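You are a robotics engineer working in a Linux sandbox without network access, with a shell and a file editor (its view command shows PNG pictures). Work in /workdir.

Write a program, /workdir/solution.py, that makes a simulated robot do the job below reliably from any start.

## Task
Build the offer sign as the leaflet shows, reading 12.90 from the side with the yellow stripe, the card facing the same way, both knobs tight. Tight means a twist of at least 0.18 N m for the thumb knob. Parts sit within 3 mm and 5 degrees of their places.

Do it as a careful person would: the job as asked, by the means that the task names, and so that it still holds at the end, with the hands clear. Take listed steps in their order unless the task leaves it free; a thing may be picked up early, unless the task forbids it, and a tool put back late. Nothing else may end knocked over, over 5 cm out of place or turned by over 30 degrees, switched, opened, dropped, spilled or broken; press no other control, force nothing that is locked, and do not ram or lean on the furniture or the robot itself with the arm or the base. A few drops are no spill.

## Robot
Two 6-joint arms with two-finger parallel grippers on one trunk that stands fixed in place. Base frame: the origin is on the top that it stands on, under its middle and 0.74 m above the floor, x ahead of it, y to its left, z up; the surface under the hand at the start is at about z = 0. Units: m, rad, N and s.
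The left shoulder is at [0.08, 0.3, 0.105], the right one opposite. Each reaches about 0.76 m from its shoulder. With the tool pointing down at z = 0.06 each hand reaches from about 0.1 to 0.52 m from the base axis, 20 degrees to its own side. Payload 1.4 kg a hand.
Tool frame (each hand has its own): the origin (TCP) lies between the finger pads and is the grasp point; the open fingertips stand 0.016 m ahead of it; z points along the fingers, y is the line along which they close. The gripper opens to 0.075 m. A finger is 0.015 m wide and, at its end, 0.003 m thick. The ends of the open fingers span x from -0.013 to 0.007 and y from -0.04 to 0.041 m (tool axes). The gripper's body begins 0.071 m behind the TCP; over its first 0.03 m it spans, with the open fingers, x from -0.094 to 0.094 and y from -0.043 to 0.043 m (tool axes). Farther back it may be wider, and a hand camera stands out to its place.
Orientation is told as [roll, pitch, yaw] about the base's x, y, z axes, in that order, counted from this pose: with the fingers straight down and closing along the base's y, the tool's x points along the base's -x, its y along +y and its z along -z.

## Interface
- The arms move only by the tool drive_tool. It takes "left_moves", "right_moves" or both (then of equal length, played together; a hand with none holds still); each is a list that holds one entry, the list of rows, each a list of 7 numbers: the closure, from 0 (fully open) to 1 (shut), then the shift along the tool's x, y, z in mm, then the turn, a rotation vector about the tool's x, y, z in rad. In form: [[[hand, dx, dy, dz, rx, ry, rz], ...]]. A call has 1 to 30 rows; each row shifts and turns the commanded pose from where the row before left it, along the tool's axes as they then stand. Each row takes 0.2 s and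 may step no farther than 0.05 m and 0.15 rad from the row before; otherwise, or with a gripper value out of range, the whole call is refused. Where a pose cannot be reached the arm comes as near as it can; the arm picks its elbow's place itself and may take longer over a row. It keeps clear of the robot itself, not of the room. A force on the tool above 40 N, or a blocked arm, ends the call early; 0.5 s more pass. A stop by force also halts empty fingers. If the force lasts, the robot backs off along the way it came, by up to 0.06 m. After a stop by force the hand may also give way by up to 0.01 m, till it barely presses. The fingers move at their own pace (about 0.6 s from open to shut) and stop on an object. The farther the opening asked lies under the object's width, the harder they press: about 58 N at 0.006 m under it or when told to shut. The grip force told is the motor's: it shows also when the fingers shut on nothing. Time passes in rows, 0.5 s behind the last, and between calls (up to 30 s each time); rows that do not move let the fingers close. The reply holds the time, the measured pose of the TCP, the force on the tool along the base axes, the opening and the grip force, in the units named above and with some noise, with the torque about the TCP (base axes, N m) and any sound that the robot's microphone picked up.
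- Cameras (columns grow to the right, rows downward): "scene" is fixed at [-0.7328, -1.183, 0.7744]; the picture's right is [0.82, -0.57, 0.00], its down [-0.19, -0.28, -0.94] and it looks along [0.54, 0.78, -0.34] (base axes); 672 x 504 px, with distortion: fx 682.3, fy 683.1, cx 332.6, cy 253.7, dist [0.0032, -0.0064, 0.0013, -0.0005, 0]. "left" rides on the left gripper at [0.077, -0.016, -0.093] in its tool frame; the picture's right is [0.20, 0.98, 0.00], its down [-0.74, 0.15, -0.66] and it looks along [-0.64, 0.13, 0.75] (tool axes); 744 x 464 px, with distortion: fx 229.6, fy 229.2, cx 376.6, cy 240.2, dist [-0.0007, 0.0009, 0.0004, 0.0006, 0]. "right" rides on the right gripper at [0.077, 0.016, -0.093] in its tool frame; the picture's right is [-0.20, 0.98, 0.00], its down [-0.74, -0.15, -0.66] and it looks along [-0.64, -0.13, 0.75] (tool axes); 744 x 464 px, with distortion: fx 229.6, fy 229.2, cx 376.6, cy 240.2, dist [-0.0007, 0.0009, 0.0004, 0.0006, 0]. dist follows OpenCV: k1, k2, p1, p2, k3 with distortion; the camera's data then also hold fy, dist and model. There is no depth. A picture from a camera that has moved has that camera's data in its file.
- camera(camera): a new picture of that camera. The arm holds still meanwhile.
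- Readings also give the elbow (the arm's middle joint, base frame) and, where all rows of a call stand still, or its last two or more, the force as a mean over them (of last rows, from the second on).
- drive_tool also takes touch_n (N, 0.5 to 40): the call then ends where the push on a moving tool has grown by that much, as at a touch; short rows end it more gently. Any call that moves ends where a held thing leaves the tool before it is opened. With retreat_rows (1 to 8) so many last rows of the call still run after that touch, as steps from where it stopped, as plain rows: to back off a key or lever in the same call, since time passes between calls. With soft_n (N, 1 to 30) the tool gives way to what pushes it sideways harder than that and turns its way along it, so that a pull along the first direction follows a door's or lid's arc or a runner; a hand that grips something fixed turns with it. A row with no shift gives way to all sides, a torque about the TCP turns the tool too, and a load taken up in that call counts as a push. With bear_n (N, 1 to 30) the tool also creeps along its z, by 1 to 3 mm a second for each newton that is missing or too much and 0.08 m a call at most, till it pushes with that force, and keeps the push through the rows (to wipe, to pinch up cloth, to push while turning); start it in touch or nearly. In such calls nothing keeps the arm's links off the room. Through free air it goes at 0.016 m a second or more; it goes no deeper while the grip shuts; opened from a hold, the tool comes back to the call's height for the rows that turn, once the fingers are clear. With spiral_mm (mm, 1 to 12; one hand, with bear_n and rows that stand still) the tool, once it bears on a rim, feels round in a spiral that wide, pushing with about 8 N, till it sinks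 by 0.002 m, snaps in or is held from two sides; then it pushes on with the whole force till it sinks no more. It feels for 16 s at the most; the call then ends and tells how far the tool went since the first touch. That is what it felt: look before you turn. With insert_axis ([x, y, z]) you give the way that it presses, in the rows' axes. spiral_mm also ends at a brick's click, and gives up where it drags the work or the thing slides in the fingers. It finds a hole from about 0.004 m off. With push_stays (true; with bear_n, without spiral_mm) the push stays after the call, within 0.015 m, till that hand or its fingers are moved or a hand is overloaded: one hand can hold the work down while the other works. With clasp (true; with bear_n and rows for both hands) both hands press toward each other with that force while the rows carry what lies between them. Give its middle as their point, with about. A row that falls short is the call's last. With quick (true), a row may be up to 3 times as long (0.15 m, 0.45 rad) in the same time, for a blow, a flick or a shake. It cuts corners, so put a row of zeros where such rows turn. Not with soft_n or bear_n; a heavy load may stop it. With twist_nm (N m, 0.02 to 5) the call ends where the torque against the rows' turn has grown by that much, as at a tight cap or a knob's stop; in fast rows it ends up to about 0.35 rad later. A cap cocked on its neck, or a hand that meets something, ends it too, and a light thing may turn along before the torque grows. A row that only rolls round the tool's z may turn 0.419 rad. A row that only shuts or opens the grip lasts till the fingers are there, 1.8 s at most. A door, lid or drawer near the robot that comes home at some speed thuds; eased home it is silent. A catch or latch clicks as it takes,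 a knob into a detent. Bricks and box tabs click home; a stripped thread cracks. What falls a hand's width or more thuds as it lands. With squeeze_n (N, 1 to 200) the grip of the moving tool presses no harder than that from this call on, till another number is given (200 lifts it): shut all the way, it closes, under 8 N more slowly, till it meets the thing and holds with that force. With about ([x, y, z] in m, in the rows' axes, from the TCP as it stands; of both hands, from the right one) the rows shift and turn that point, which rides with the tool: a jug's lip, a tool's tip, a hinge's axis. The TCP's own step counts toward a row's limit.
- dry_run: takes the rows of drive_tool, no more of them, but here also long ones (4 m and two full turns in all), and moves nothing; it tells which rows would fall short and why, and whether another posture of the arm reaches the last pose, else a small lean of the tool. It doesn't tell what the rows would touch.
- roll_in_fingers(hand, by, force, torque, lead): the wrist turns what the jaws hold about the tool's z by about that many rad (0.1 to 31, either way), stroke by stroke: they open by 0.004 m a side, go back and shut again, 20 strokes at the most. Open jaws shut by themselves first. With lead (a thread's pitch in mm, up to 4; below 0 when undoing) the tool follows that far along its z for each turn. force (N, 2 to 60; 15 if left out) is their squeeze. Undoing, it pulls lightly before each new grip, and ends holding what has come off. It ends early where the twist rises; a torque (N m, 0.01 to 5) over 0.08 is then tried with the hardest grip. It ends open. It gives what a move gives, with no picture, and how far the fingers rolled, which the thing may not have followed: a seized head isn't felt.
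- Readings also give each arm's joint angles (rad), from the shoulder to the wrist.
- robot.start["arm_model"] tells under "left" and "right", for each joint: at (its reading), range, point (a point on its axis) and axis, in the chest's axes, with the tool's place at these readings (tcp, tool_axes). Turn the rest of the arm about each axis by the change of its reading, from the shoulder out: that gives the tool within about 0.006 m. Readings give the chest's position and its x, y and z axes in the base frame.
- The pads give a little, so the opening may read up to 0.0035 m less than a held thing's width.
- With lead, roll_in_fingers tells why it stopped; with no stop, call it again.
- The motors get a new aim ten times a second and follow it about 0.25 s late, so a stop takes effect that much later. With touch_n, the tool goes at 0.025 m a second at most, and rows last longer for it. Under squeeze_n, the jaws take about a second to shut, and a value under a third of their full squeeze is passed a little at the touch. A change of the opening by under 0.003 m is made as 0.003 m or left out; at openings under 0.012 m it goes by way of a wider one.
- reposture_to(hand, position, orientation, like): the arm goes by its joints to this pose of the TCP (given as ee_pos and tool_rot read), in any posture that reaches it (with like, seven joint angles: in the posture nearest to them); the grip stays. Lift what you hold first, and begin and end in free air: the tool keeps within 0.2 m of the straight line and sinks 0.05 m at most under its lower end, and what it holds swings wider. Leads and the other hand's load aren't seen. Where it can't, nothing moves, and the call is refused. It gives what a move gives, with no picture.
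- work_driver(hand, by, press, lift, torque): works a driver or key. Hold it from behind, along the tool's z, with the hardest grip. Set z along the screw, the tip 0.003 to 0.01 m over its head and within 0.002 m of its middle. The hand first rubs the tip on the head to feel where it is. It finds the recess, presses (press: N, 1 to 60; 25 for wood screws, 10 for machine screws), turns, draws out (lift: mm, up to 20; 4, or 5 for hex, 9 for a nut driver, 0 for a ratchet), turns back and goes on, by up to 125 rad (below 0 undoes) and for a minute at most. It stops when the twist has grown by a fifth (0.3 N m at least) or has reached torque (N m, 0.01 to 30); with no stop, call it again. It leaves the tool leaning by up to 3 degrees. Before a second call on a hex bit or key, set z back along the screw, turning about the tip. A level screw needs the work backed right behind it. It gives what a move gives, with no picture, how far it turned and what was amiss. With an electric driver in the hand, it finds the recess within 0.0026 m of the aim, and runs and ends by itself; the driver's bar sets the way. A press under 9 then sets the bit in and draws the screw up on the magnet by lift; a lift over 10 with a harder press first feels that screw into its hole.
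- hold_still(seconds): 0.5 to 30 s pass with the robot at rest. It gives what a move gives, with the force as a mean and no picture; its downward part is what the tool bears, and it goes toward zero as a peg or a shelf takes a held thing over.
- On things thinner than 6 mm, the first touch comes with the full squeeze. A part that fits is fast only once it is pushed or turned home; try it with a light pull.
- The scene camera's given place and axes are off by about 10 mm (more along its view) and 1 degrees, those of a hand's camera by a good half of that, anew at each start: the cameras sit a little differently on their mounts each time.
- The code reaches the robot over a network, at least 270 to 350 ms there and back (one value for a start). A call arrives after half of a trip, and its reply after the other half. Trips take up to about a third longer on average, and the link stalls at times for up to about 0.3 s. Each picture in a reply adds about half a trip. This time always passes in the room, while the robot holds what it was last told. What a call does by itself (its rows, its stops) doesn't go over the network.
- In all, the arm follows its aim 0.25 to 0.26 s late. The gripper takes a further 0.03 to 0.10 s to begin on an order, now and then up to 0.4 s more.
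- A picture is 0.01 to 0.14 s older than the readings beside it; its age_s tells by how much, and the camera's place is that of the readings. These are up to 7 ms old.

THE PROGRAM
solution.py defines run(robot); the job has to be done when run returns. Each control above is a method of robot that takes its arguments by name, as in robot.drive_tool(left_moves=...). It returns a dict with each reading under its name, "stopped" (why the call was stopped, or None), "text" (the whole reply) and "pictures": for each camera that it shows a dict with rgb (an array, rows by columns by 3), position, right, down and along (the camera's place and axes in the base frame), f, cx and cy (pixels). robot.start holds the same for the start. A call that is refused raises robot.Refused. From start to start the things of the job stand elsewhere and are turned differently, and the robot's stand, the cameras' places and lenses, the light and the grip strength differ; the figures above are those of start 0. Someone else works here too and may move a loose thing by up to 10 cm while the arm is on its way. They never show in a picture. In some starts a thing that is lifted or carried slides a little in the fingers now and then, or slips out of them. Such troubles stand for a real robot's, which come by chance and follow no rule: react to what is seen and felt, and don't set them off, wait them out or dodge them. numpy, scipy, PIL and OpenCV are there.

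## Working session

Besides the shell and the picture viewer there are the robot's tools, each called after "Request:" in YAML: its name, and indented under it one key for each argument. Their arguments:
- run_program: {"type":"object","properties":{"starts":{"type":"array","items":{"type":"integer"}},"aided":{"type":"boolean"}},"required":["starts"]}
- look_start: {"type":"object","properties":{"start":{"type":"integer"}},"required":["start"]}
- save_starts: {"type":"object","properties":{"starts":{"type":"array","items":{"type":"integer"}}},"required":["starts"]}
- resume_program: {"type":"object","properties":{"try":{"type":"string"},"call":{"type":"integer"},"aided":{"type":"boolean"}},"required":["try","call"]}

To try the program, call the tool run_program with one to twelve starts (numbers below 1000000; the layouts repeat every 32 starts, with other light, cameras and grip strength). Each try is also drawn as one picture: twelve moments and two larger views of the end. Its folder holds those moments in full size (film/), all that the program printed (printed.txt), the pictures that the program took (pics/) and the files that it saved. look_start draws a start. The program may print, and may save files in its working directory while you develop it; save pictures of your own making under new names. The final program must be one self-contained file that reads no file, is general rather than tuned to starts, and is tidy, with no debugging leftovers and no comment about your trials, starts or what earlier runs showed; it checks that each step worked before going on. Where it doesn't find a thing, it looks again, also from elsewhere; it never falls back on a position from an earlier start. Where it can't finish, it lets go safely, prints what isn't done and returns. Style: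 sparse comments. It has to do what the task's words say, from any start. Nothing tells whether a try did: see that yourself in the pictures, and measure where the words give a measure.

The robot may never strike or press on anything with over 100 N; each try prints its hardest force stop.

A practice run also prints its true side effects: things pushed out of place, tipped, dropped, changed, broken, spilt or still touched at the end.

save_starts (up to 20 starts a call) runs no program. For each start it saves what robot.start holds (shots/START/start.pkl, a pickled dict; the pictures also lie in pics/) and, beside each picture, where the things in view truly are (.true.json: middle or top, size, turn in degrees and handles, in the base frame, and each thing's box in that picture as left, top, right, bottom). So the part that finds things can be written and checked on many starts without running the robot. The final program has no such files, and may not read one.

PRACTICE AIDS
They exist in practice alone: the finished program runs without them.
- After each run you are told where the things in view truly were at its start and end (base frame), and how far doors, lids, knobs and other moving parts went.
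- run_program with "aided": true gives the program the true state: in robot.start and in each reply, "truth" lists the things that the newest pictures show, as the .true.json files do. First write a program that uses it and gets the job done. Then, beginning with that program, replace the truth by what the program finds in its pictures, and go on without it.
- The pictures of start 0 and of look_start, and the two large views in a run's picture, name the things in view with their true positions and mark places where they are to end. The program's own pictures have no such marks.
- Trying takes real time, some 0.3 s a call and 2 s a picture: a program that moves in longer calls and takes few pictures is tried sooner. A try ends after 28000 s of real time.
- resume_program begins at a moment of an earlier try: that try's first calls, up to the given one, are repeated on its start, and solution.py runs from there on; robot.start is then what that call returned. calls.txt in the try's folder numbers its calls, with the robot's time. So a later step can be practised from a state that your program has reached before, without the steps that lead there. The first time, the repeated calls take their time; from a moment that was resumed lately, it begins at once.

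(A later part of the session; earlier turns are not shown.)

View /workdir/runs/024_start1/film.png

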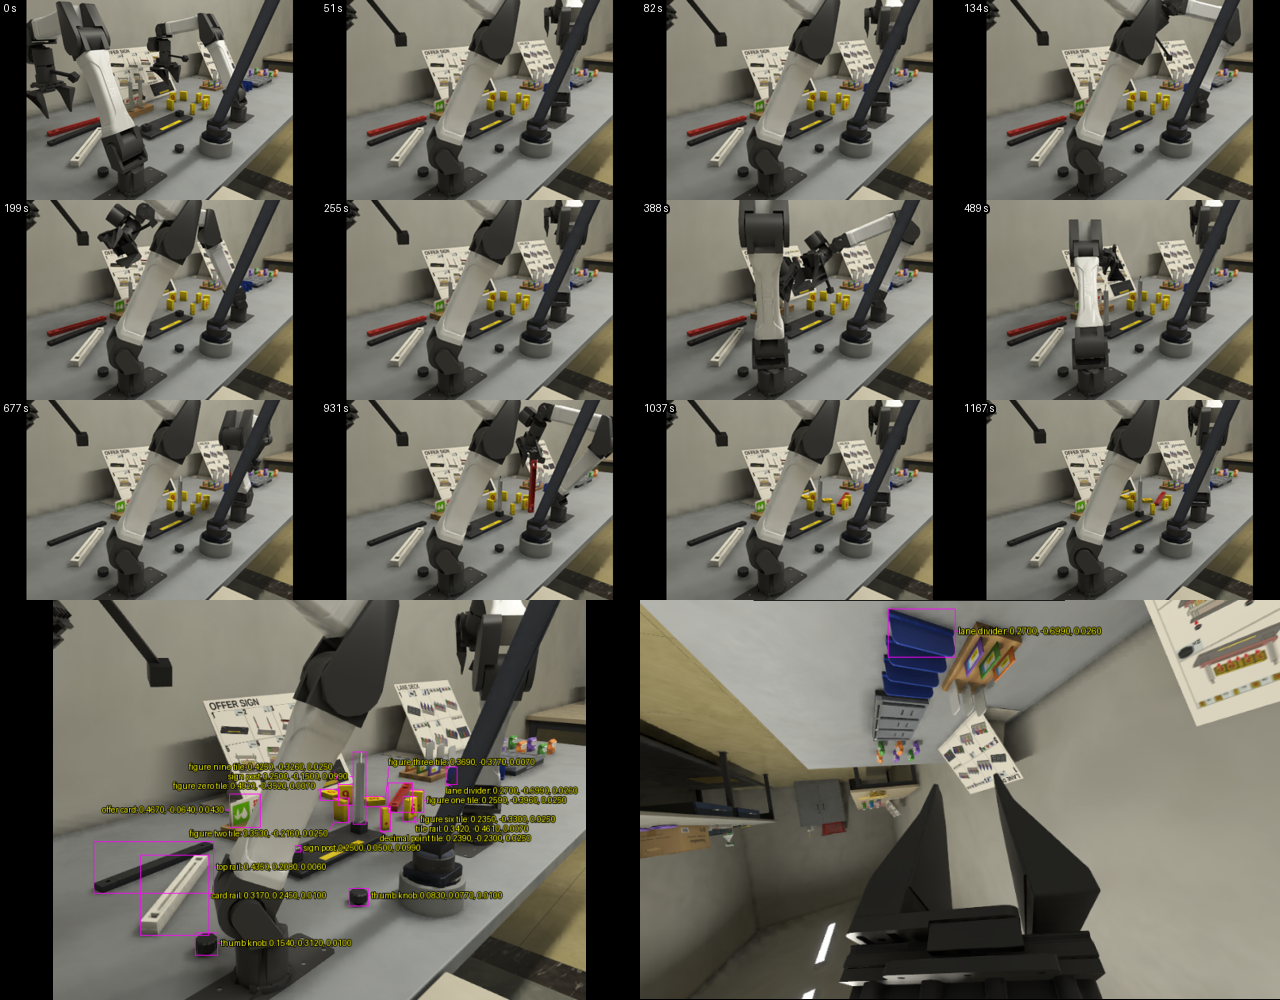

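```bash
cd /workdir; sed -n '/the posts/,$p' runs/024_start12/log.txt | grep -v ' hit ' | cut -c1-170 | sed 's/ tilt / t/; s/ bel / /' | head -190
```

```text
===== the posts call 94 cpu 48 clock 302.8
  94 plan [0.4114 1.     1.     0.    ] post [-3.1, 118.6, 91.0] t[-2.4, 5.5] yaw 8.7 err [-0.1, 0.6, -0.0] -0.3 t0
  98 check [0.6842 1.    ] post [-3.2, 118.2, 90.9] t[-0.7, 4.2] yaw 8.7 err [-0.2, 0.2, -0.1] -0.3 t0
 100 check [0.7976 1.    ] post [-3.2, 118.2, 91.0] t[-0.0, 3.5] yaw 8.7 err [-0.2, 0.2, 0.0] -0.3 t0
 102 at 0.7159 post [-3.1, 118.1, 91.0] t[0.2, 3.0] yaw 8.7 err [-0.1, 0.1, -0.0] -0.3 t0
 103 gap 0.0112
 105 lifted 0.7344 post [-1.9, 119.8, 114.9] t[-16.6, 4.0] yaw 8.8 err [0.1, 0.8, -0.1] -0.2 t0
 107 watch 2.3403
 110 both [0.7831 0.7344] post [-100.1, 2.1, 152.7] t[10.0, 1.9] yaw 0.2 err [-0.1, 0.1, 0.7] -0.8 t1
 113 both [0.6154 0.8125] post [-100.3, 0.0, 126.7] t[2.5, 5.7] yaw 0.0 err [-0.3, 0.0, -0.3] 0.0 t1
 121 both [0.7342 0.8125] post [-100.6, 1.1, 126.8] t[4.1, 1.6] yaw 0.4 err [-0.6, 0.1, 0.8] -0.6 t1
 126 both [0.7308 0.8   ] post [-98.7, -0.6, 129.7] t[33.4, -3.2] yaw 0.0 err [0.3, 0.4, 0.7] 0.0 t1
 134 both [0.6914 0.75  ] post [-100.0, 0.2, 128.6] t[0.6, -0.4] yaw 0.1 err [1.0, 0.2, 0.6] 0.1 t1
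 135 down 0.015 -0.0016 post [-100.5, 0.2, 112.4] t[4.9, 2.5] yaw 0.1 err [0.5, 0.2, 0.4] 0.1 t1
 136 down 0.000 0.0013 post [-100.2, 0.3, 100.3] t[6.3, 3.3] yaw 0.1 err [0.8, 0.3, 1.3] 0.1 t1
 138 both [0.7164 0.8182] post [-100.6, 0.4, 99.8] t[3.4, 3.2] yaw 0.1 err [0.4, 0.4, 0.8] 0.1 t1
 142 both [0.7523 0.6989] post [-100.0, 0.2, 98.6] t[-0.8, 0.3] yaw 0.1 err [0.0, 0.2, -0.4] 0.1 t0
 142 plan [ 0.2575 -1.      1.      0.    ] post [56.3, 128.0, 91.1] t[9.9, -0.7] yaw 9.8 err [0.3, 0.0, 0.1] 0.8 t0
 146 check [0.697 1.   ] post [56.4, 128.1, 91.0] t[6.9, -1.8] yaw 9.8 err [0.4, 0.1, -0.0] 0.8 t0
 148 check [0.6263 1.    ] post [56.5, 128.1, 91.0] t[6.5, -1.8] yaw 9.8 err [0.5, 0.1, -0.0] 0.8 t0
 150 at 0.7468 post [56.6, 128.1, 90.9] t[6.2, -1.8] yaw 9.7 err [0.6, 0.1, -0.1] 0.7 t0
 153 gap 0.0112
 155 lifted 0.8 post [56.6, 128.3, 114.5] t[-1.5, 11.7] yaw 9.9 err [0.6, 0.3, 0.5] 0.9 t1
 157 watch 2.3528
 161 both [0.8108 0.5846] post [100.9, 2.3, 150.7] t[-1.9, 10.4] yaw -0.2 err [-0.1, 1.3, 2.7] -0.2 t0
 164 both [0.6575 0.8413] post [99.3, -2.0, 126.9] t[1.7, -18.5] yaw -0.1 err [0.3, 0.0, 0.9] -0.1 t0
 172 both [0.8082 0.8   ] post [100.2, 0.1, 128.9] t[2.2, 5.0] yaw 0.2 err [0.2, 0.1, 0.9] 0.2 t1
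 173 down 0.015 0.0021 post [100.3, -0.1, 116.1] t[5.8, -2.6] yaw -0.1 err [0.3, -1.1, 1.1] 0.9 t0
 174 down 0.000 0.001 post [99.6, -0.0, 100.0] t[-1.6, 2.7] yaw -0.0 err [-0.4, -1.0, 1.0] 1.0 t1
 176 both [0.8235 0.8409] post [100.2, 2.4, 99.5] t[-0.7, 10.8] yaw 0.2 err [0.2, 1.4, 0.5] 1.2 t1
 180 both [0.8687 0.6739] post [100.1, 0.7, 99.2] t[-2.4, 3.4] yaw -0.0 err [0.1, 0.7, 0.2] 1.0 t0
===== the tile rail call 180 cpu 56 clock 461.7
 180 plan [2.0169 1.     1.     0.035 ] tile rail [-370.5, 61.9, 7.1] t[1.1, -0.7] yaw 177.8 err [-1.5, -0.1, 0.1] -0.2 t0
 185 check [ 0.8876  0.8876  0.8103 -1.     -1.    ] tile rail [-370.4, 61.9, 7.1] t[0.7, -0.4] yaw 177.7 err [-1.4, -0.1, 0.1] -0.3 t0
 187 check [ 0.8952  0.8952  0.875  -1.     -1.    ] tile rail [-370.3, 61.9, 7.1] t[0.5, -0.5] yaw 177.7 err [-1.3, -0.1, 0.1] -0.3 t0
 189 at 0.8713 tile rail [-370.3, 61.9, 7.1] t[0.4, -0.5] yaw 177.7 err [-1.3, -0.1, 0.1] -0.3 t0
 192 gap 0.0232
 194 lifted 0.8889 tile rail [-371.0, 60.6, 32.6] t[-3.8, 14.4] yaw 177.7 err [-2.0, 0.6, 0.6] -0.3 t1
 197 watch 2.8766
 201 both [-1.      0.7805] tile rail [-5.9, 3.4, 227.7] t[-11.1, -14.9] yaw 1.2 err [2.1, 1.4, -0.3] 0.2 t1
 204 both [0.6061 0.8395] tile rail [-4.3, -1.4, 196.9] t[7.9, 6.0] yaw 0.1 err [0.7, 0.6, -0.1] 0.1 t1
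 212 both [0.6145 0.7778] tile rail [-0.5, 1.7, 201.8] t[-12.3, -7.9] yaw 0.3 err [0.5, 0.7, -0.2] 0.3 t1
 220 both [0.638  0.8272] tile rail [0.5, -0.5, 200.8] t[-7.8, -6.8] yaw -0.0 err [-0.5, 3.5, -0.2] -0.0 t1
 228 both [0.7126 0.8148] tile rail [-0.7, -1.7, 198.2] t[-1.0, -0.5] yaw -0.2 err [0.3, 1.3, 0.2] -0.2 t0
 235 down 0.137 -0.0011 tile rail [0.1, -1.0, 182.9] t[0.5, -0.9] yaw -0.2 err [1.1, 0.0, -0.1] -0.2 t0
 236 down 0.115 0.0003 tile rail [-1.5, 1.7, 162.3] t[3.5, 0.1] yaw 0.3 err [0.5, 1.7, 0.3] 0.3 t0
 237 down 0.090 0.001 tile rail [0.3, 0.6, 138.0] t[-3.2, -3.1] yaw 0.1 err [1.3, 0.6, -0.0] 0.1 t0
 238 down 0.065 0.0019 tile rail [0.4, 0.4, 113.9] t[-8.0, -2.7] yaw -0.0 err [1.4, 0.4, -0.1] -0.0 t1
 239 down 0.040 0.0033 tile rail [0.0, 0.1, 90.3] t[-14.4, -8.8] yaw 0.0 err [1.0, 0.1, 0.3] 0.0 t1
 240  wiggled 0.0028 tile rail [-1.4, 0.1, 89.8] t[-9.4, -5.2] yaw 0.2 err [-0.4, 2.1, -0.2] 0.2 t1
 241 down 0.035 0.004 tile rail [0.4, -1.5, 86.0] t[-15.8, -5.5] yaw -0.2 err [1.4, 0.5, -0.0] -0.2 t1
 242  wiggled 0.003 tile rail [0.5, -1.0, 85.0] t[-10.8, -8.2] yaw -0.1 err [1.5, -1.0, 0.0] -0.1 t1
 243  wiggled 0.0034 tile rail [-1.3, 0.8, 85.4] t[-8.2, -1.9] yaw 0.3 err [0.7, 0.8, 0.4] 0.3 t1
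 244  wiggled 0.002 tile rail [-0.2, -1.1, 84.0] t[-5.2, -3.2] yaw -0.2 err [0.8, -0.1, 0.0] -0.2 t0
 246 both [0.9483 0.7231] tile rail [-0.0, -0.8, 83.8] t[-4.2, -7.1] yaw -0.0 err [1.0, 0.2, -0.2] -0.0 t0
 250 both [0.913  0.8837] tile rail [0.3, 0.2, 46.7] t[0.9, -0.7] yaw 0.1 err [0.3, 0.2, -0.3] 0.1 t0
===== the price call 250 cpu 67 clock 624.5
 250 plan [ 0.102 -1.     1.     0.   ] tile . [361.3, 22.4, 24.8] t[-5.5, -0.7] yaw -12.8 err [2.3, 0.4, -0.2] 0.2 t0
 256 check [0.8049 0.8049 1.     0.8511 1.     0.8519] tile . [361.2, 22.4, 24.8] t[-5.5, -1.2] yaw -12.8 err [2.2, 0.4, -0.2] 0.2 t0
 258 check [0.88   0.88   1.     0.7885 0.8933 0.9583] tile . [361.2, 22.4, 24.8] t[-5.4, -1.7] yaw -12.8 err [2.2, 0.4, -0.2] 0.2 t0
 260 at 0.8393 tile . [361.2, 22.5, 24.9] t[-5.2, -1.8] yaw -12.8 err [2.2, 0.5, -0.1] 0.2 t0
 261 gap 0.0164
 263 lifted 0.7742 tile . [360.3, 24.6, 54.2] t[-9.1, 7.9] yaw -12.7 err [3.3, 1.6, -0.8] 0.3 t1
 265 watch 2.406
 268 both [0.8571 0.7097] tile . [-1.0, 0.4, 157.4] t[0.3, -22.4] yaw -0.9 err [0.0, -0.6, 1.4] 0.1 t1
 271 both [0.9375 0.8   ] tile . [-4.4, -0.4, 128.7] t[7.5, -0.9] yaw -0.2 err [0.6, -0.4, 1.7] -0.2 t0
 275 both [0.9375 0.8   ] tile . [-3.5, -0.6, 128.2] t[3.0, 1.1] yaw 0.3 err [0.5, 0.4, 2.2] -0.7 t0
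 276 down 0.010 0.001 tile . [-5.0, 0.1, 84.0] t[6.0, -4.9] yaw -0.0 err [-1.0, 0.1, 1.0] -0.0 t0
 277 down 0.000 0.0011 tile . [-4.8, 0.4, 74.1] t[8.3, -9.0] yaw -0.1 err [0.2, 0.4, 1.1] -0.1 t1
 279 both [-1.      0.9474] tile . [-5.0, -1.0, 78.0] t[11.1, -17.7] yaw -0.5 err [0.0, -1.0, 5.0] -0.5 t1
 279 trouble: the tile . has slid in the fingers None tile . [-5.0, -1.0, 78.0] t[11.1, -17.7] yaw -0.5 err [0.0, -1.0, 5.0] -0.5 t1
 282 both [0.9333 0.8333] tile . [-6.0, 1.4, 125.2] t[12.3, -9.3] yaw 0.0 err [0.0, 0.4, 1.2] 0.0 t0
 286 watch 2.4071
 289 both [0.9    0.7419] tile . [-3.9, -1.9, 153.8] t[1.6, -4.3] yaw -0.5 err [0.1, 0.1, 1.8] -0.5 t0
 292 both [1.    0.875] tile . [-4.1, -2.3, 125.2] t[0.3, 3.6] yaw 0.1 err [-0.1, -0.3, 2.2] -0.9 t1
 300 both [1.     0.7419] tile . [-4.1, -0.2, 127.6] t[-1.0, -5.8] yaw 0.2 err [-0.1, -0.2, 1.6] -0.8 t1
 301 down 0.010 0.0006 tile . [-4.7, 0.8, 83.5] t[2.6, -7.5] yaw 0.2 err [0.3, -0.2, 1.5] -0.8 t0
 302 down 0.000 0.0017 tile . [-4.2, 0.2, 74.6] t[3.1, -10.8] yaw 0.2 err [-0.2, 0.2, 1.6] -0.8 t0
 304 both [-1.      0.9474] tile . [-4.4, -0.5, 77.2] t[5.5, -2.6] yaw 0.1 err [-0.4, -0.5, 4.2] -0.9 t0
 304 trouble: the tile . has slid in the fingers None tile . [-4.4, -0.5, 77.2] t[5.5, -2.6] yaw 0.1 err [-0.4, -0.5, 4.2] -0.9 t0
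 307 both [1.  0.8] tile . [-3.7, -0.1, 122.0] t[-9.0, 0.8] yaw -0.5 err [0.3, -0.1, 2.0] -1.5 t1
 311 watch 2.4248
 314 both [0.9444 0.8065] tile . [-3.8, 0.2, 153.9] t[-8.4, -4.1] yaw -0.4 err [0.2, 0.2, 1.9] -1.4 t0
 317 both [0.8889 0.7333] tile . [-3.6, 0.5, 123.8] t[-12.6, -4.1] yaw 0.3 err [-0.6, 0.5, 0.8] -1.7 t0
 325 both [0.9444 0.871 ] tile . [-2.9, 2.7, 126.6] t[6.4, 33.0] yaw 0.7 err [1.1, 3.7, -1.4] -0.3 t1
 333 both [1.    0.875] tile . [-4.0, -2.2, 127.8] t[12.2, -4.1] yaw 0.8 err [1.0, 3.8, -1.2] -0.2 t3
 339 both [0.9474 0.875 ] tile . [-3.4, -0.3, 128.6] t[6.0, -5.8] yaw 0.1 err [0.6, 3.7, -1.4] 0.1 t3
 340 down 0.010 0.0006 tile . [-4.4, 0.2, 83.6] t[8.3, -10.7] yaw -0.0 err [0.6, 4.2, -2.4] -0.0 t3
 341 down 0.000 0.0011 tile . [-5.3, 2.1, 74.0] t[11.8, -22.4] yaw 0.3 err [0.7, 4.1, -2.0] -0.7 t4
 343 both [0.9091 0.8261] tile . [-5.7, -1.4, 76.0] t[15.7, -30.0] yaw 0.0 err [0.3, 0.6, -0.0] -1.0 t4
 349 both [0.9118 0.8095] tile . [-4.0, 0.5, 73.6] t[-0.9, -8.7] yaw -0.2 err [0.0, 0.5, 0.6] -1.2 t0
 349 plan [ 1.5919 -1.      1.      0.    ] tile 2 [277.1, 51.7, 24.9] t[-2.7, -4.7] yaw -140.7 err [2.1, 0.7, -0.1] -0.7 t0
 353 check [0.9167 0.9524 0.8824 0.875  0.9167] tile 2 [277.1, 51.8, 24.9] t[-2.9, -4.8] yaw -140.7 err [2.1, 0.8, -0.1] -0.7 t0
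 355 check [0.9286 0.9362 0.88   0.8571 0.9286] tile 2 [277.1, 51.8, 24.9] t[-3.0, -4.9] yaw -140.7 err [2.1, 0.8, -0.1] -0.7 t0
 357 at 0.8939 tile 2 [277.1, 51.8, 24.9] t[-3.1, -4.9] yaw -140.7 err [2.1, 0.8, -0.1] -0.7 t0
 361 gap 0.0133
 363 lifted 0.8444 tile 2 [277.3, 52.0, 53.5] t[-11.2, -11.5] yaw -140.5 err [2.3, 1.0, -0.5] 0.5 t1
 365 watch 2.7593
 368 both [0.92   0.8605] tile 2 [-33.9, 1.3, 155.4] t[-31.2, -21.0] yaw 0.1 err [-0.9, 0.3, -0.6] 1.1 t1
 371 both [0.9412 0.9268] tile 2 [-33.4, 2.5, 126.7] t[-2.3, -12.3] yaw 0.3 err [-0.4, 0.5, 0.7] 0.3 t1
 379 both [0.7222 0.878 ] tile 2 [-34.7, -1.5, 129.1] t[1.6, -5.8] yaw 0.3 err [-0.7, 0.5, 0.1] 1.3 t1
 382 both [0.9811 0.8537] tile 2 [-33.9, -0.7, 129.4] t[3.7, -5.8] yaw 0.0 err [0.1, 0.3, 0.4] 1.0 t1
 383 down 0.010 -0.0002 tile 2 [-35.4, 0.9, 82.8] t[1.1, -6.0] yaw -0.1 err [-0.4, 0.9, -0.2] 0.9 t1
 384 down 0.000 0.001 tile 2 [-34.3, 0.3, 74.0] t[2.0, -10.8] yaw 0.1 err [-0.3, 0.3, 1.0] 0.1 t1
 385 down 0.000 0.0014 tile 2 [-33.7, 0.7, 74.4] t[19.6, -5.7] yaw 0.3 err [-0.7, 0.7, 1.4] 0.3 t2
 387 both [ 0.8947 -1.    ] tile 2 [-33.5, 0.5, 73.9] t[19.1, -2.6] yaw 0.3 err [-0.5, 0.5, 0.9] 0.3 t1
 394 both [0.9474 0.8   ] tile 2 [-30.9, 0.7, 75.5] t[-6.6, -10.3] yaw 0.4 err [2.1, 0.7, 2.5] 0.4 t0
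 394 plan [ 0.756 -1.     0.     0.   ] tile 9 [149.3, -103.6, 25.2] t[-5.2, 0.4] yaw -12.5 err [1.3, -0.6, 0.2] 0.5 t0
 398 check [0.9245 0.9245 0.975 ] tile 9 [149.2, -103.6, 25.2] t[-4.9, 0.4] yaw -12.5 err [1.2, -0.6, 0.2] 0.5 t0
 400 check [0.8033 0.8033 0.9318] tile 9 [149.2, -103.6, 25.2] t[-4.7, 0.4] yaw -12.5 err [1.2, -0.6, 0.2] 0.5 t0
 402 at 0.675 tile 9 [149.2, -103.6, 25.2] t[-4.5, 0.4] yaw -12.5 err [1.2, -0.6, 0.2] 0.5 t0
 406 gap 0.035
 408 lifted 0.8596 tile 9 [145.4, -103.9, 70.9] t[-30.1, 11.1] yaw -12.5 err [0.4, -0.9, -0.1] 0.5 t2
 410 over 0.8036 tile 9 [435.5, 13.1, 93.0] t[-1.4, -13.0] yaw -163.6 err [2.5, 1.1, -1.0] 0.4 t1
 415 check [0.9825 0.9825 0.8103 0.9444] tile 9 [439.9, 14.0, 25.0] t[0.3, -0.8] yaw -167.8 err [1.9, -0.0, 0.0] 0.2 t0
 415 plan [ 0.3781 -1.      1.      0.    ] tile 9 [439.9, 14.0, 25.0] t[0.3, -0.8] yaw -167.8 err [1.9, -0.0, 0.0] 0.2 t0
 418 check [ 0.9111  0.9111 -1.      0.9688] tile 9 [439.9, 14.1, 25.0] t[-0.4, -1.3] yaw -168.3 err [1.9, 0.1, -0.0] -0.3 t0
 420 check [ 0.9057  0.9057 -1.      0.8571] tile 9 [439.9, 14.0, 25.0] t[-0.7, -1.7] yaw -168.5 err [1.9, 0.0, -0.0] -0.5 t0
 422 at 0.7966 tile 9 [440.0, 14.1, 25.0] t[-0.5, -1.3] yaw -168.4 err [2.0, 0.1, -0.0] -0.4 t0
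 426 gap 0.0136
 428 lifted 0.8667 tile 9 [437.7, 6.0, 63.4] t[24.1, -12.1] yaw -168.6 err [4.7, 1.0, -1.6] -0.6 t2
 431 watch 2.4796
 434 both [0.8511 0.7097] tile 9 [27.0, 3.4, 160.9] t[-11.1, 16.9] yaw -0.5 err [0.0, 0.4, -0.1] 0.5 t1
 437 both [0.7292 0.8065] tile 9 [26.6, 1.9, 135.1] t[-9.4, -0.8] yaw 0.2 err [0.6, -0.1, 0.1] 0.2 t1
 445 both [0.7917 0.7742] tile 9 [25.9, 1.4, 135.5] t[0.7, -5.9] yaw 0.3 err [-0.1, 0.4, 0.5] 0.3 t1
 453 both [0.7917 0.7097] tile 9 [25.9, 1.5, 135.4] t[0.3, -6.3] yaw 0.3 err [-0.1, 0.5, 0.4] 0.3 t1
 461 both [0.8542 0.9565] tile 9 [24.8, 2.7, 134.0] t[-5.4, -29.6] yaw 0.4 err [-0.2, 0.7, -0.0] 0.4 t2
 468 down 0.010 0.0082 tile 9 [26.8, 2.0, 91.1] t[-2.3, -5.9] yaw 0.1 err [-1.2, 1.0, 0.1] 0.1 t0
 469  wiggled 0.0105 tile 9 [22.9, 4.4, 93.4] t[-2.7, -5.9] yaw 0.8 err [-2.1, -0.6, -0.6] 0.8 t0
 470  wiggled 0.0141 tile 9 [28.4, 5.8, 97.0] t[0.8, -2.3] yaw -0.4 err [-0.6, 0.8, 0.0] 0.6 t1
 471  wiggled 0.0164 tile 9 [23.5, 4.3, 99.3] t[-3.5, -4.8] yaw 0.5 err [-1.5, -0.7, 0.3] 0.5 t0
 471 trouble: the tile 9 does not go in None tile 9 [23.5, 4.3, 99.3] t[-3.5, -4.8] yaw 0.5 err [-1.5, -0.7, 0.3] 0.5 t0
 474 both [0.9796 0.7333] tile 9 [23.9, 9.6, 135.1] t[-28.1, 5.2] yaw -0.8 err [0.9, 0.6, 1.1] -0.8 t1
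 477 watch 2.4368
 480 both [0.7805 0.7   ] tile 9 [26.3, 4.8, 163.2] t[-3.8, -4.1] yaw 0.1 err [1.3, 0.8, 1.2] -0.9 t1
 483 both [0.8571 0.7667] tile 9 [26.2, 3.5, 138.1] t[4.1, -8.8] yaw 0.4 err [1.2, 0.5, 1.1] -0.6 t2
 491 both [0.7955 0.7667] tile 9 [25.2, 1.5, 137.8] t[11.4, -11.2] yaw 0.5 err [1.2, 0.5, 0.8] -0.5 t2
 499 both [0.7955 0.7667] tile 9 [26.2, 3.0, 137.7] t[7.9, -16.6] yaw 0.2 err [0.2, 0.0, 0.7] 0.2 t2
 507 both [0.9318 0.7667] tile 9 [25.5, 1.7, 137.8] t[12.1, -11.7] yaw 0.3 err [1.5, 0.7, 0.8] 0.3 t2
 515 down 0.010 0.0036 tile 9 [26.2, 1.2, 86.5] t[-8.8, -0.5] yaw 0.2 err [1.2, 2.2, 0.5] 0.2 t1
 516  wiggled 0.0083 tile 9 [24.8, 2.0, 91.2] t[10.1, -9.2] yaw 0.5 err [-0.2, -1.0, 1.2] 0.5 t2
 517  wiggled 0.0129 tile 9 [26.6, 0.1, 95.8] t[8.6, -5.6] yaw 0.3 err [-0.4, -0.9, 1.8] 0.3 t2
 518  wiggled 0.0153 tile 9 [23.8, 3.8, 98.2] t[0.7, -4.0] yaw 0.5 err [0.8, 0.8, 1.2] -0.5 t1
 518 trouble: the tile 9 does not go in None tile 9 [23.8, 3.8, 98.2] t[0.7, -4.0] yaw 0.5 err [0.8, 0.8, 1.2] -0.5 t1
 521 both [0.9524 0.8333] tile 9 [20.3, 6.2, 135.2] t[6.9, -3.2] yaw 1.4 err [0.3, 0.2, 1.2] 0.4 t1
 524 watch 2.4376
 527 both [0.8837 0.8276] tile 9 [25.5, 1.9, 164.5] t[5.5, -8.0] yaw 0.9 err [0.5, -0.1, 0.5] 0.9 t1
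 530 both [0.9318 0.8621] tile 9 [25.3, 2.6, 140.3] t[9.5, -16.3] yaw 0.2 err [0.3, 0.6, 0.3] 1.2 t2
 538 both [0.9773 0.8276] tile 9 [25.8, 2.4, 139.8] t[13.7, -18.6] yaw 0.2 err [0.8, 0.4, 0.8] 1.2 t2
 546 both [0.9318 0.931 ] tile 9 [26.0, 2.3, 139.5] t[15.6, -18.5] yaw 0.1 err [1.0, 0.3, 0.5] 1.1 t2
 554 both [0.9545 0.8966] tile 9 [26.4, 2.2, 140.4] t[16.5, -18.3] yaw 0.1 err [0.4, 0.2, 0.4] 1.1 t2
 562 down 0.010 0.0079 tile 9 [26.1, -0.5, 90.8] t[-1.7, -6.3] yaw 0.3 err [-0.9, -1.5, 0.8] 1.3 t1
 563  wiggled 0.0161 tile 9 [26.1, 2.1, 99.0] t[12.6, -15.7] yaw 0.2 err [-0.9, -1.9, 2.0] 1.2 t2
 564  wiggled 0.0255 tile 9 [26.9, 1.9, 108.4] t[16.3, -20.0] yaw -0.0 err [-1.1, -1.1, 1.4] 2.0 t2
 565  wiggled 0.0343 tile 9 [27.1, 1.9, 117.2] t[15.4, -17.1] yaw -0.1 err [0.1, -0.1, 1.2] 0.9 t2
 565 trouble: the tile 9 does not go in None tile 9 [27.1, 1.9, 117.2] t[15.4, -17.1] yaw -0.1 err [0.1, -0.1, 1.2] 0.9 t2
 568 both [0.9091 0.8   ] tile 9 [25.4, 4.3, 138.7] t[16.1, -25.3] yaw -0.2 err [0.4, 0.3, 0.7] 0.8 t2
 571 watch 2.4392
 574 both [0.9286 0.8966] tile 9 [26.2, 2.0, 164.5] t[-2.7, -10.0] yaw -0.2 err [0.2, 0.0, 0.5] 0.8 t1
 577 both [0.9512 0.931 ] tile 9 [26.6, 1.8, 141.5] t[9.0, -14.8] yaw 0.2 err [-0.4, 0.8, 0.5] 1.2 t1
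 585 both [0.8049 0.8966] tile 9 [26.8, 2.1, 140.7] t[12.8, -18.2] yaw -0.1 err [-0.2, 0.1, 0.7] 0.9 t1
 593 both [0.9268 0.931 ] tile 9 [26.9, 2.3, 140.3] t[13.5, -17.7] yaw 0.2 err [-0.1, 0.3, 0.3] 1.2 t1
 601 both [0.9756 0.8667] tile 9 [26.7, 2.0, 140.4] t[13.2, -18.6] yaw 0.1 err [-0.3, 0.0, 0.4] 1.1 t2
 609 down 0.010 0.0108 tile 9 [26.9, 0.5, 93.8] t[0.7, -10.6] yaw -0.1 err [-0.1, -0.5, -0.2] 0.9 t1
 610  wiggled 0.0202 tile 9 [27.2, 3.2, 103.1] t[11.5, -19.4] yaw 0.1 err [0.2, 1.2, 0.1] 1.1 t1
 611  wiggled 0.0272 tile 9 [24.9, 1.4, 110.1] t[2.6, -12.5] yaw -0.0 err [-0.1, 0.4, 0.1] 1.0 t1
 612  wiggled 0.0375 tile 9 [28.9, 4.8, 120.5] t[11.4, -19.3] yaw -0.6 err [-0.1, 0.8, 0.5] 1.4 t2
 612 trouble: the tile 9 does not go in None tile 9 [28.9, 4.8, 120.5] t[11.4, -19.3] yaw -0.6 err [-0.1, 0.8, 0.5] 1.4 t2
 615 both [0.9756 0.8667] tile 9 [26.9, 5.8, 141.5] t[15.5, -17.0] yaw -0.3 err [0.9, 0.8, 0.5] 1.7 t2
 618 over 0.931 tile 9 [120.9, -88.9, 86.4] t[17.8, -14.4] yaw 61.9 err [0.9, 0.1, 1.4] 0.9 t2
 623 check [0.8864 0.8864 0.9762] tile 9 [125.4, -84.1, 25.0] t[0.4, 0.3] yaw 61.2 err [1.4, -0.1, 0.0] 0.2 t0
 623 plan [ 0.3835 -1.      1.      0.    ] tile 9 [125.4, -84.1, 25.0] t[0.4, 0.3] yaw 61.2 err [1.4, -0.1, 0.0] 0.2 t0
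 626 check [0.9778 0.9778 0.9474] tile 9 [125.3, -84.3, 25.0] t[0.6, 0.6] yaw 61.1 err [1.3, -0.3, 0.0] 0.1 t0
 628 check [0.78 0.78 1.  ] tile 9 [125.3, -84.2, 25.0] t[0.9, 0.8] yaw 61.2 err [1.3, -0.2, 0.0] 0.2 t0
 630 at 0.8906 tile 9 [125.2, -84.2, 25.0] t[0.9, 0.7] yaw 61.2 err [1.2, -0.2, 0.0] 0.2 t0
 634 gap 0.013
 636 lifted 0.9231 tile 9 [122.4, -83.9, 68.2] t[-14.7, 3.4] yaw 61.5 err [0.4, -0.9, -0.8] 0.5 t1
 638 watch 2.4807
 641 both [0.82   0.9231] tile 9 [25.0, 0.9, 166.6] t[9.5, -4.3] yaw 0.2 err [0.0, 0.9, -0.4] 0.2 t1
 644 both [0.94   0.8462] tile 9 [26.1, 2.6, 141.1] t[-11.9, -2.8] yaw -1.1 err [0.1, 0.6, 1.1] -1.1 t0
 652 both [0.8542 0.8947] tile 9 [25.5, 2.5, 140.5] t[7.6, -10.7] yaw 0.3 err [0.5, 0.5, 0.5] -0.7 t1
 660 both [0.8298 0.8462] tile 9 [24.8, 2.9, 140.6] t[12.2, -13.5] yaw 0.2 err [0.8, 0.9, 0.6] -0.8 t2
 668 both [0.9167 0.9412] tile 9 [23.7, 2.9, 139.2] t[10.5, -15.8] yaw 0.4 err [-0.3, 0.9, -0.8] -0.6 t2
 676 down 0.010 0.0126 tile 9 [24.2, 2.5, 95.5] t[7.3, -13.5] yaw 0.3 err [-1.8, 0.5, -0.5] -0.7 t1
 677  wiggled 0.02 tile 9 [26.6, 5.4, 103.0] t[4.2, -14.3] yaw -0.1 err [-0.4, 1.4, -0.0] -1.1 t1
 678  wiggled 0.0295 tile 9 [24.8, 3.6, 112.4] t[9.4, -18.9] yaw 0.7 err [-1.2, 0.6, 0.4] -0.3 t2
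 679  wiggled 0.0402 tile 9 [23.0, 3.9, 123.1] t[13.7, -20.5] yaw 0.6 err [-1.0, 0.9, -0.9] -0.4 t2
 679 trouble: the tile 9 does not go in None tile 9 [23.0, 3.9, 123.1] t[13.7, -20.5] yaw 0.6 err [-1.0, 0.9, -0.9] -0.4 t2
 682 both [0.9592 0.8421] tile 9 [21.9, 6.0, 144.5] t[22.2, -20.9] yaw 0.6 err [0.9, 1.0, 0.5] -0.4 t2
 685 watch 2.4778
```

```bash
cd /workdir; cat dev/off.py; sed -n '395,412p' runs/024_start12/calls.txt | cut -c1-260; ls runs/024_start12/pics | sed -n '/^3[0-4].*png/p' | tr '\n' ' '
```

```text
import sys;sys.path.insert(0,'/workdir/tools');sys.path.insert(0,'/workdir/dev')
import build;build.load(['/workdir/dev/common.py'])
from sol import *
import sol,pickle,time,glob
from mont import mont
def draw(p,items,k=1,boxes=[],flip=True):
    im=cv2.resize(np.ascontiguousarray(p.rgb[...,::-1].astype(np.uint8)),None,fx=k,fy=k,interpolation=cv2.INTER_CUBIC)
    for shape,T in items:
        o=Outline(p,shape,T,boxes)
        if not len(o.points): continue
        u,n,J=o.project(T);d,w=o.nearest_edges(u,n,2)
        for ui,di,wi in zip(u,d,w):
            x,y=np.round((ui+.5)*k-.5).astype(int);c=(255,0,0) if wi==0 else (0,255,0) if abs(di)<.8 else (255,0,255)
            if k>1: cv2.circle(im,(int(x),int(y)),1,c,-1)
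            else: im[y:y+2,x:x+2]=c
    return im[::-1,::-1].copy() if flip else im
def cmap(p):
    pal=np.array([(255,0,0),(255,255,255),(0,0,255),(0,255,255),(0,255,0),(0,100,200),(0,0,0)],np.float32)
    return (np.clip(np.moveaxis(p.colours,0,-1).astype(np.float32).clip(0,40)/40@pal,0,255)*(.3+.7*p.free[...,None])).astype(np.uint8)[::-1,::-1].copy()
def crop(p,point,size=60,k=5,items=[],gamma=1):
    u=p.pixels(apply(inv(p.pose()),point));im=draw(p,items,k,flip=False)
    im=cv2.getRectSubPix(im,(size*k,size*k),tuple(((u+.5)*k).tolist()))[::-1,::-1].copy()
    return (255*(im/255.)**gamma).astype(np.uint8)
def latest(s,name='survey.pkl'): return sorted(glob.glob(f'/workdir/runs/*_start{s}/{name}'))[-1]
def lines(p,items,k,point,size):
    """zoomed crop with thin model edges"""
    u0=p.pixels(apply(inv(p.pose()),point));M=np.array([[k,0,size*k/2-k*u0[0]],[0,k,size*k/2-k*u0[1]]])
    im=cv2.warpAffine(np.ascontiguousarray(p.rgb[...,::-1]),M,(size*k,size*k),flags=cv2.INTER_CUBIC)
    for shape,T in items:
        o=Outline(p,shape,T,[])
        if len(o.points):
            for u in o.project(T)[0]: cv2.circle(im,tuple(np.round((M@np.r_[u,1])*4).astype(int).tolist()),5,(0,255,0) if shape is not BASE else (255,0,255),-1,cv2.LINE_AA,2)
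    return im[::-1,::-1].copy()
def sheet(ims,n,name='a'):
    ims=list(ims)
    while len(ims)%n: ims.append(ims[0]*0)
    cv2.imwrite(f'/workdir/view/{name}.png',np.vstack([np.hstack(ims[k:k+n]) for k in range(0,len(ims),n)]))
SH={'base':BASE,'holder':HOLDER,'card':CARD,'post':POST,'knob':KNOB,'tile rail':TILE_RAIL,'card rail':CARD_RAIL,'top rail':TOP_RAIL,'leaflet':LEAFLET}
def true_items(job):
    G=job.base.T@inv(tpose([t for t in job.truth if t['name']=='sign base'][0]));out=[]
    for t in job.truth:
        n=tname(t['name']);T=G@tpose(t)
        if n=='tile': out.append((TILES[MARK[t['name'].split()[1]]],T))
        elif n=='leaflet': out.append((LEAFLET,T@frame((0,-0.0295,0),LEAFLET_LEAN)))
        elif n in SH: out.append((SH[n],T))
    return out
sol.Dev=sol.Reader
395 906.8 s drive_tool
396 908.7 s drive_tool
397 912.6 s drive_tool
398 912.9 s camera
399 915.0 s drive_tool
400 915.3 s camera
401 918.9 s drive_tool
402 919.2 s camera
403 920.9 s drive_tool
404 922.3 s drive_tool
405 923.8 s drive_tool
406 926.4 s drive_tool
407 929.2 s drive_tool
408 929.5 s camera
409 936.8 s drive_tool
410 937.1 s camera
411 939.4 s drive_tool
412 944.0 s drive_tool
302_right.png 305_right.png 309_left.png 310_right.png 312_left.png 313_right.png 316_left.png 317_right.png 321_left.png 322_right.png 324_left.png 325_right.png 331_left.png 332_right.png 334_left.png 335_right.png 343_left.png 344_right.png 347_left.png 348_right.png 
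```

```bash
cd /workdir; cat > /tmp/v.py <<'E'
import cv2,sys,numpy as np
d=sys.argv[1];ims=[cv2.imread(f'/workdir/runs/{d}/pics/{n}.png')[::-1,::-1] for n in sys.argv[2:]]
while len(ims)%2: ims.append(ims[0]*0)
cv2.imwrite('/workdir/view/a.png',np.vstack([np.hstack(ims[k:k+2]) for k in range(0,len(ims),2)]))
E
cp /tmp/v.py tools/v.py; python tools/v.py 024_start12 316_left 317_right 331_left 332_right 302_right 402_right 2>&1; ls runs/024_start12/pics | sed -n '/^\(27\|39\|40\).*png/p' | tr '\n' ' '
```

```text
[ WARN:0@0.077] global loadsave.cpp:275 findDecoder imread_('/workdir/runs/024_start12/pics/402_right.png'): can't open/read file: check file path/integrity
Traceback (most recent call last):
  File "/workdir/tools/v.py", line 2, in <module>
    d=sys.argv[1];ims=[cv2.imread(f'/workdir/runs/{d}/pics/{n}.png')[::-1,::-1] for n in sys.argv[2:]]
                       ~~~~~~~~~~~~~~~~~~~~~~~~~~~~~~~~~~~~~~~~~~~~~^^^^^^^^^^^
TypeError: 'NoneType' object is not subscriptable
394_left.png 395_right.png 399_right.png 401_right.png 403_right.png 409_right.png 
```

```bash
cd /workdir; python tools/v.py 024_start12 324_left 325_right 331_left 332_right 302_right 403_right
```

```text
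(no output)
```

View /workdir/view/a.png

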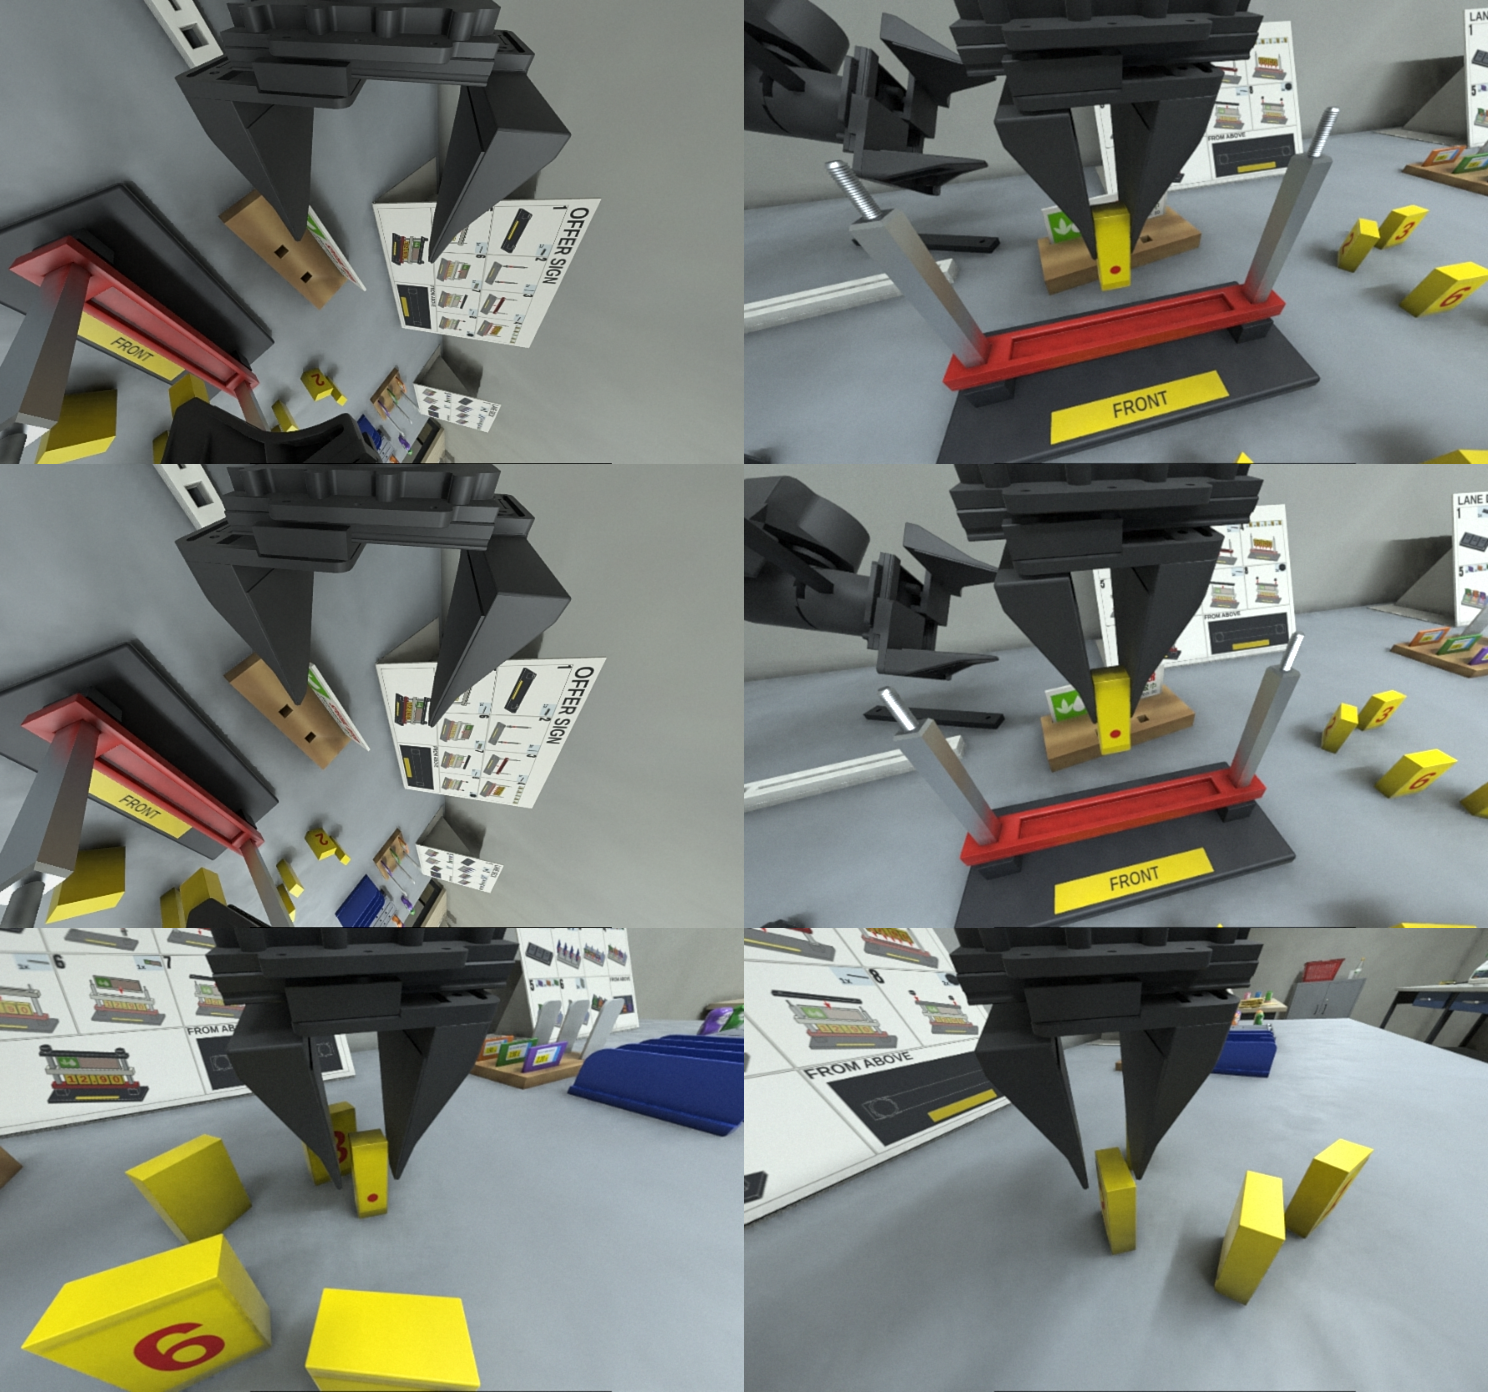

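```bash
cd /workdir; export OMP_NUM_THREADS=1; cat > dev/w1.py <<'E'
from off import *
import json
job=restore('runs/024_start12/fail.pkl');arm=job.arms[1]
for f in sorted(glob.glob('runs/024_start12/pics/4[4-8]*_right.json')):
    s=json.load(open(f));T=camera_told(s)@job.drive.tool_from_camera[arm];q=joint_angles(shifted(T,-arm.home))
    c,r=arm.balls(q,0.048);up=c[-LIMB_BALLS:][:4];ur=r[-LIMB_BALLS:][:4]
    g=gaps_to_boxes(c[:-LIMB_BALLS],r[:-LIMB_BALLS],FIXTURES);g2=gaps_to_boxes(c[-LIMB_BALLS+2:],r[-LIMB_BALLS+2:],FIXTURES)
    print(f[-14:],pos(T),q,'hand-fix',g.min().round(3),c[g.argmin()],'limb',g2.round(3),'upper',gaps_to_balls(c[:-LIMB_BALLS],r[:-LIMB_BALLS],up,ur).min().round(3))
E
PYTHONPATH=dev python dev/w1.py; cat runs/024_start12/printed.txt; cat runs/024_start12/pics/403_right.json | head -c 900
```

```text
BAD []
ODD 401 ["right hand out of reach, approached as far as the arm can: row 13 (row 13: the arm would meet the robot's body; short by 0.004 m and 0.0 rad)"]
FAILED in the price Failure('the tile 9 could not be fitted')
cpu 169 calls 1189 rss 605
{"position": [0.2589, -0.2402, 0.1268], "right": [0.9049, 0.4102, 0.1131], "down": [0.1495, -0.5553, 0.8181], "along": [0.3984, -0.7234, -0.5639], "f": 229.6, "cx": 376.6, "cy": 240.2, "fy": 229.2, "dist": [-0.0007, 0.0009, 0.0004, 0.0006, 0], "model": "radial", "age_s": 0.097}Traceback (most recent call last):
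  File "/workdir/dev/w1.py", line 1, in <module>
    from off import *
  File "/workdir/dev/off.py", line 2, in <module>
    import build;build.load(['/workdir/dev/common.py'])
                 ~~~~~~~~~~^^^^^^^^^^^^^^^^^^^^^^^^^^^^
  File "/workdir/tools/build.py", line 8, in load
    sp=importlib.util.spec_from_file_location('sol',p);m=importlib.util.module_from_spec(sp);sys.modules['sol']=m;sp.loader.exec_module(m)
                                                                                                                  ~~~~~~~~~~~~~~~~~~~~~^^^
  File "/tmp/b/sol7378.py", line 7, in <module>
    import cv2
ModuleNotFoundError: No module named 'cv2'
```

```bash
cd /workdir; export OMP_NUM_THREADS=1; python dev/w1.py
```

```text
442_right.json [ 0.2453 -0.0215  0.1414] [0.9338 0.1352 1.6075 1.1325 0.2334 0.5339] hand-fix 0.035 [ 0.2184 -0.0185  0.1253] limb [0.035 0.035 0.035 0.035 0.035 0.035 0.035 0.035 0.035 0.035 0.035] upper 0.129
446_right.json [ 0.1368 -0.1965  0.1181] [ 1.2126 -0.6383  2.2778  1.4616  0.0493  1.6345] hand-fix 0.023 [ 0.1124 -0.2309  0.1604] limb [0.035 0.035 0.035 0.035 0.035 0.035 0.035 0.035 0.035 0.035 0.035] upper 0.059
448_right.json [ 0.1358 -0.1945  0.0986] [ 1.2236 -0.6321  2.3526  1.3925  0.0507  1.6352] hand-fix 0.019 [ 0.1039 -0.2291  0.1553] limb [0.035 0.035 0.035 0.035 0.035 0.035 0.035 0.035 0.035 0.035 0.035] upper 0.064
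450_right.json [ 0.1355 -0.1936  0.0556] [ 1.2283 -0.62    2.5184  1.2206  0.0512  1.6222] hand-fix 0.02 [ 0.1041 -0.228   0.1123] limb [0.035 0.035 0.035 0.035 0.035 0.035 0.035 0.035 0.035 0.035 0.035] upper 0.076
456_right.json [ 0.1379 -0.1915  0.1128] [ 1.2164 -0.5888  2.2785  1.4443  0.0509  1.643 ] hand-fix 0.028 [ 0.1145 -0.2248  0.1562] limb [0.035 0.035 0.035 0.035 0.035 0.035 0.035 0.035 0.035 0.035 0.035] upper 0.062
458_right.json [ 0.2615 -0.4881  0.1345] [-0.6451  0.0763  1.7015  1.3206  0.0262  0.8652] hand-fix 0.035 [ 0.2494 -0.4619  0.1196] limb [0.035 0.035 0.035 0.035 0.035 0.035 0.035 0.035 0.035 0.035 0.035] upper 0.128
464_right.json [ 0.2577 -0.4855  0.1052] [-0.6428  0.1035  1.7931  1.2461  0.0193  0.8548] hand-fix 0.035 [ 0.2454 -0.4588  0.0911] limb [0.035 0.035 0.035 0.035 0.035 0.035 0.035 0.035 0.035 0.035 0.035] upper 0.127
467_right.json [ 0.265  -0.4827  0.1274] [-0.7911  0.0163  1.7852  1.2036 -0.0503 -0.6244] hand-fix 0.035 [ 0.277  -0.4807  0.1112] limb [0.035 0.035 0.035 0.035 0.035 0.035 0.035 0.035 0.035 0.035 0.035] upper 0.122
469_right.json [ 0.2631 -0.4852  0.0954] [-0.8038  0.0197  1.9087  1.0729 -0.0495 -0.6309] hand-fix 0.035 [ 0.2754 -0.4832  0.0792] limb [0.035 0.035 0.035 0.035 0.035 0.035 0.035 0.035 0.035 0.035 0.035] upper 0.124
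471_right.json [ 0.2615 -0.4881  0.0619] [-0.815   0.0536  2.0086  0.9462 -0.0488 -0.6254] hand-fix 0.035 [ 0.274  -0.4857  0.0455] limb [0.035 0.035 0.035 0.035 0.035 0.035 0.035 0.035 0.035 0.035 0.035] upper 0.128
477_right.json [ 0.2567 -0.4795  0.1014] [-0.8059  0.0224  1.8832  1.1361 -0.0492 -0.628 ] hand-fix 0.035 [ 0.2686 -0.4771  0.0848] limb [0.035 0.035 0.035 0.035 0.035 0.035 0.035 0.035 0.035 0.035 0.035] upper 0.118
483_right.json [ 0.2453 -0.086   0.1961] [0.8961 0.0928 1.4256 1.4865 0.0822 0.5971] hand-fix 0.035 [ 0.2185 -0.0846  0.1804] limb [0.035 0.035 0.035 0.035 0.035 0.035 0.035 0.035 0.035 0.035 0.035] upper 0.095
486_right.json [ 0.2432 -0.0849  0.17  ] [0.9113 0.0532 1.5756 1.3623 0.0697 0.5938] hand-fix 0.035 [ 0.2168 -0.0841  0.1537] limb [0.035 0.035 0.035 0.035 0.035 0.035 0.035 0.035 0.035 0.035 0.035] upper 0.102
```

```bash
cd /workdir; export OMP_NUM_THREADS=1; ls runs/024_start12/pics | sed -n '/^3[0-9].*png/p' | tr '\n' ' '; grep -c . runs/024_start12/calls.txt; sed -n '276,280p' runs/024_start12/calls.txt; cat > /tmp/c.py <<'E'
import cv2,sys,numpy as np
d=sys.argv[1];out=[]
for n in sys.argv[2:]:
    im=cv2.imread(f'/workdir/runs/{d}/pics/{n}.png')[::-1,::-1]
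    out.append(cv2.resize(im[150:350,270:470],None,fx=3,fy=3,interpolation=cv2.INTER_CUBIC))
cv2.imwrite('/workdir/view/a.png',np.hstack(out))
E
python /tmp/c.py 024_start12 317_right 322_right
```

```text
302_right.png 305_right.png 309_left.png 310_right.png 312_left.png 313_right.png 316_left.png 317_right.png 321_left.png 322_right.png 324_left.png 325_right.png 331_left.png 332_right.png 334_left.png 335_right.png 343_left.png 344_right.png 347_left.png 348_right.png 350_left.png 351_right.png 358_left.png 359_right.png 361_left.png 362_right.png 369_left.png 370_right.png 377_left.png 378_right.png 383_left.png 384_right.png 388_left.png 389_right.png 394_left.png 395_right.png 399_right.png 1189
276 687.5 s drive_tool
277 690.3 s drive_tool
278 690.7 s camera
279 691.2 s camera
280 696.5 s drive_tool
```

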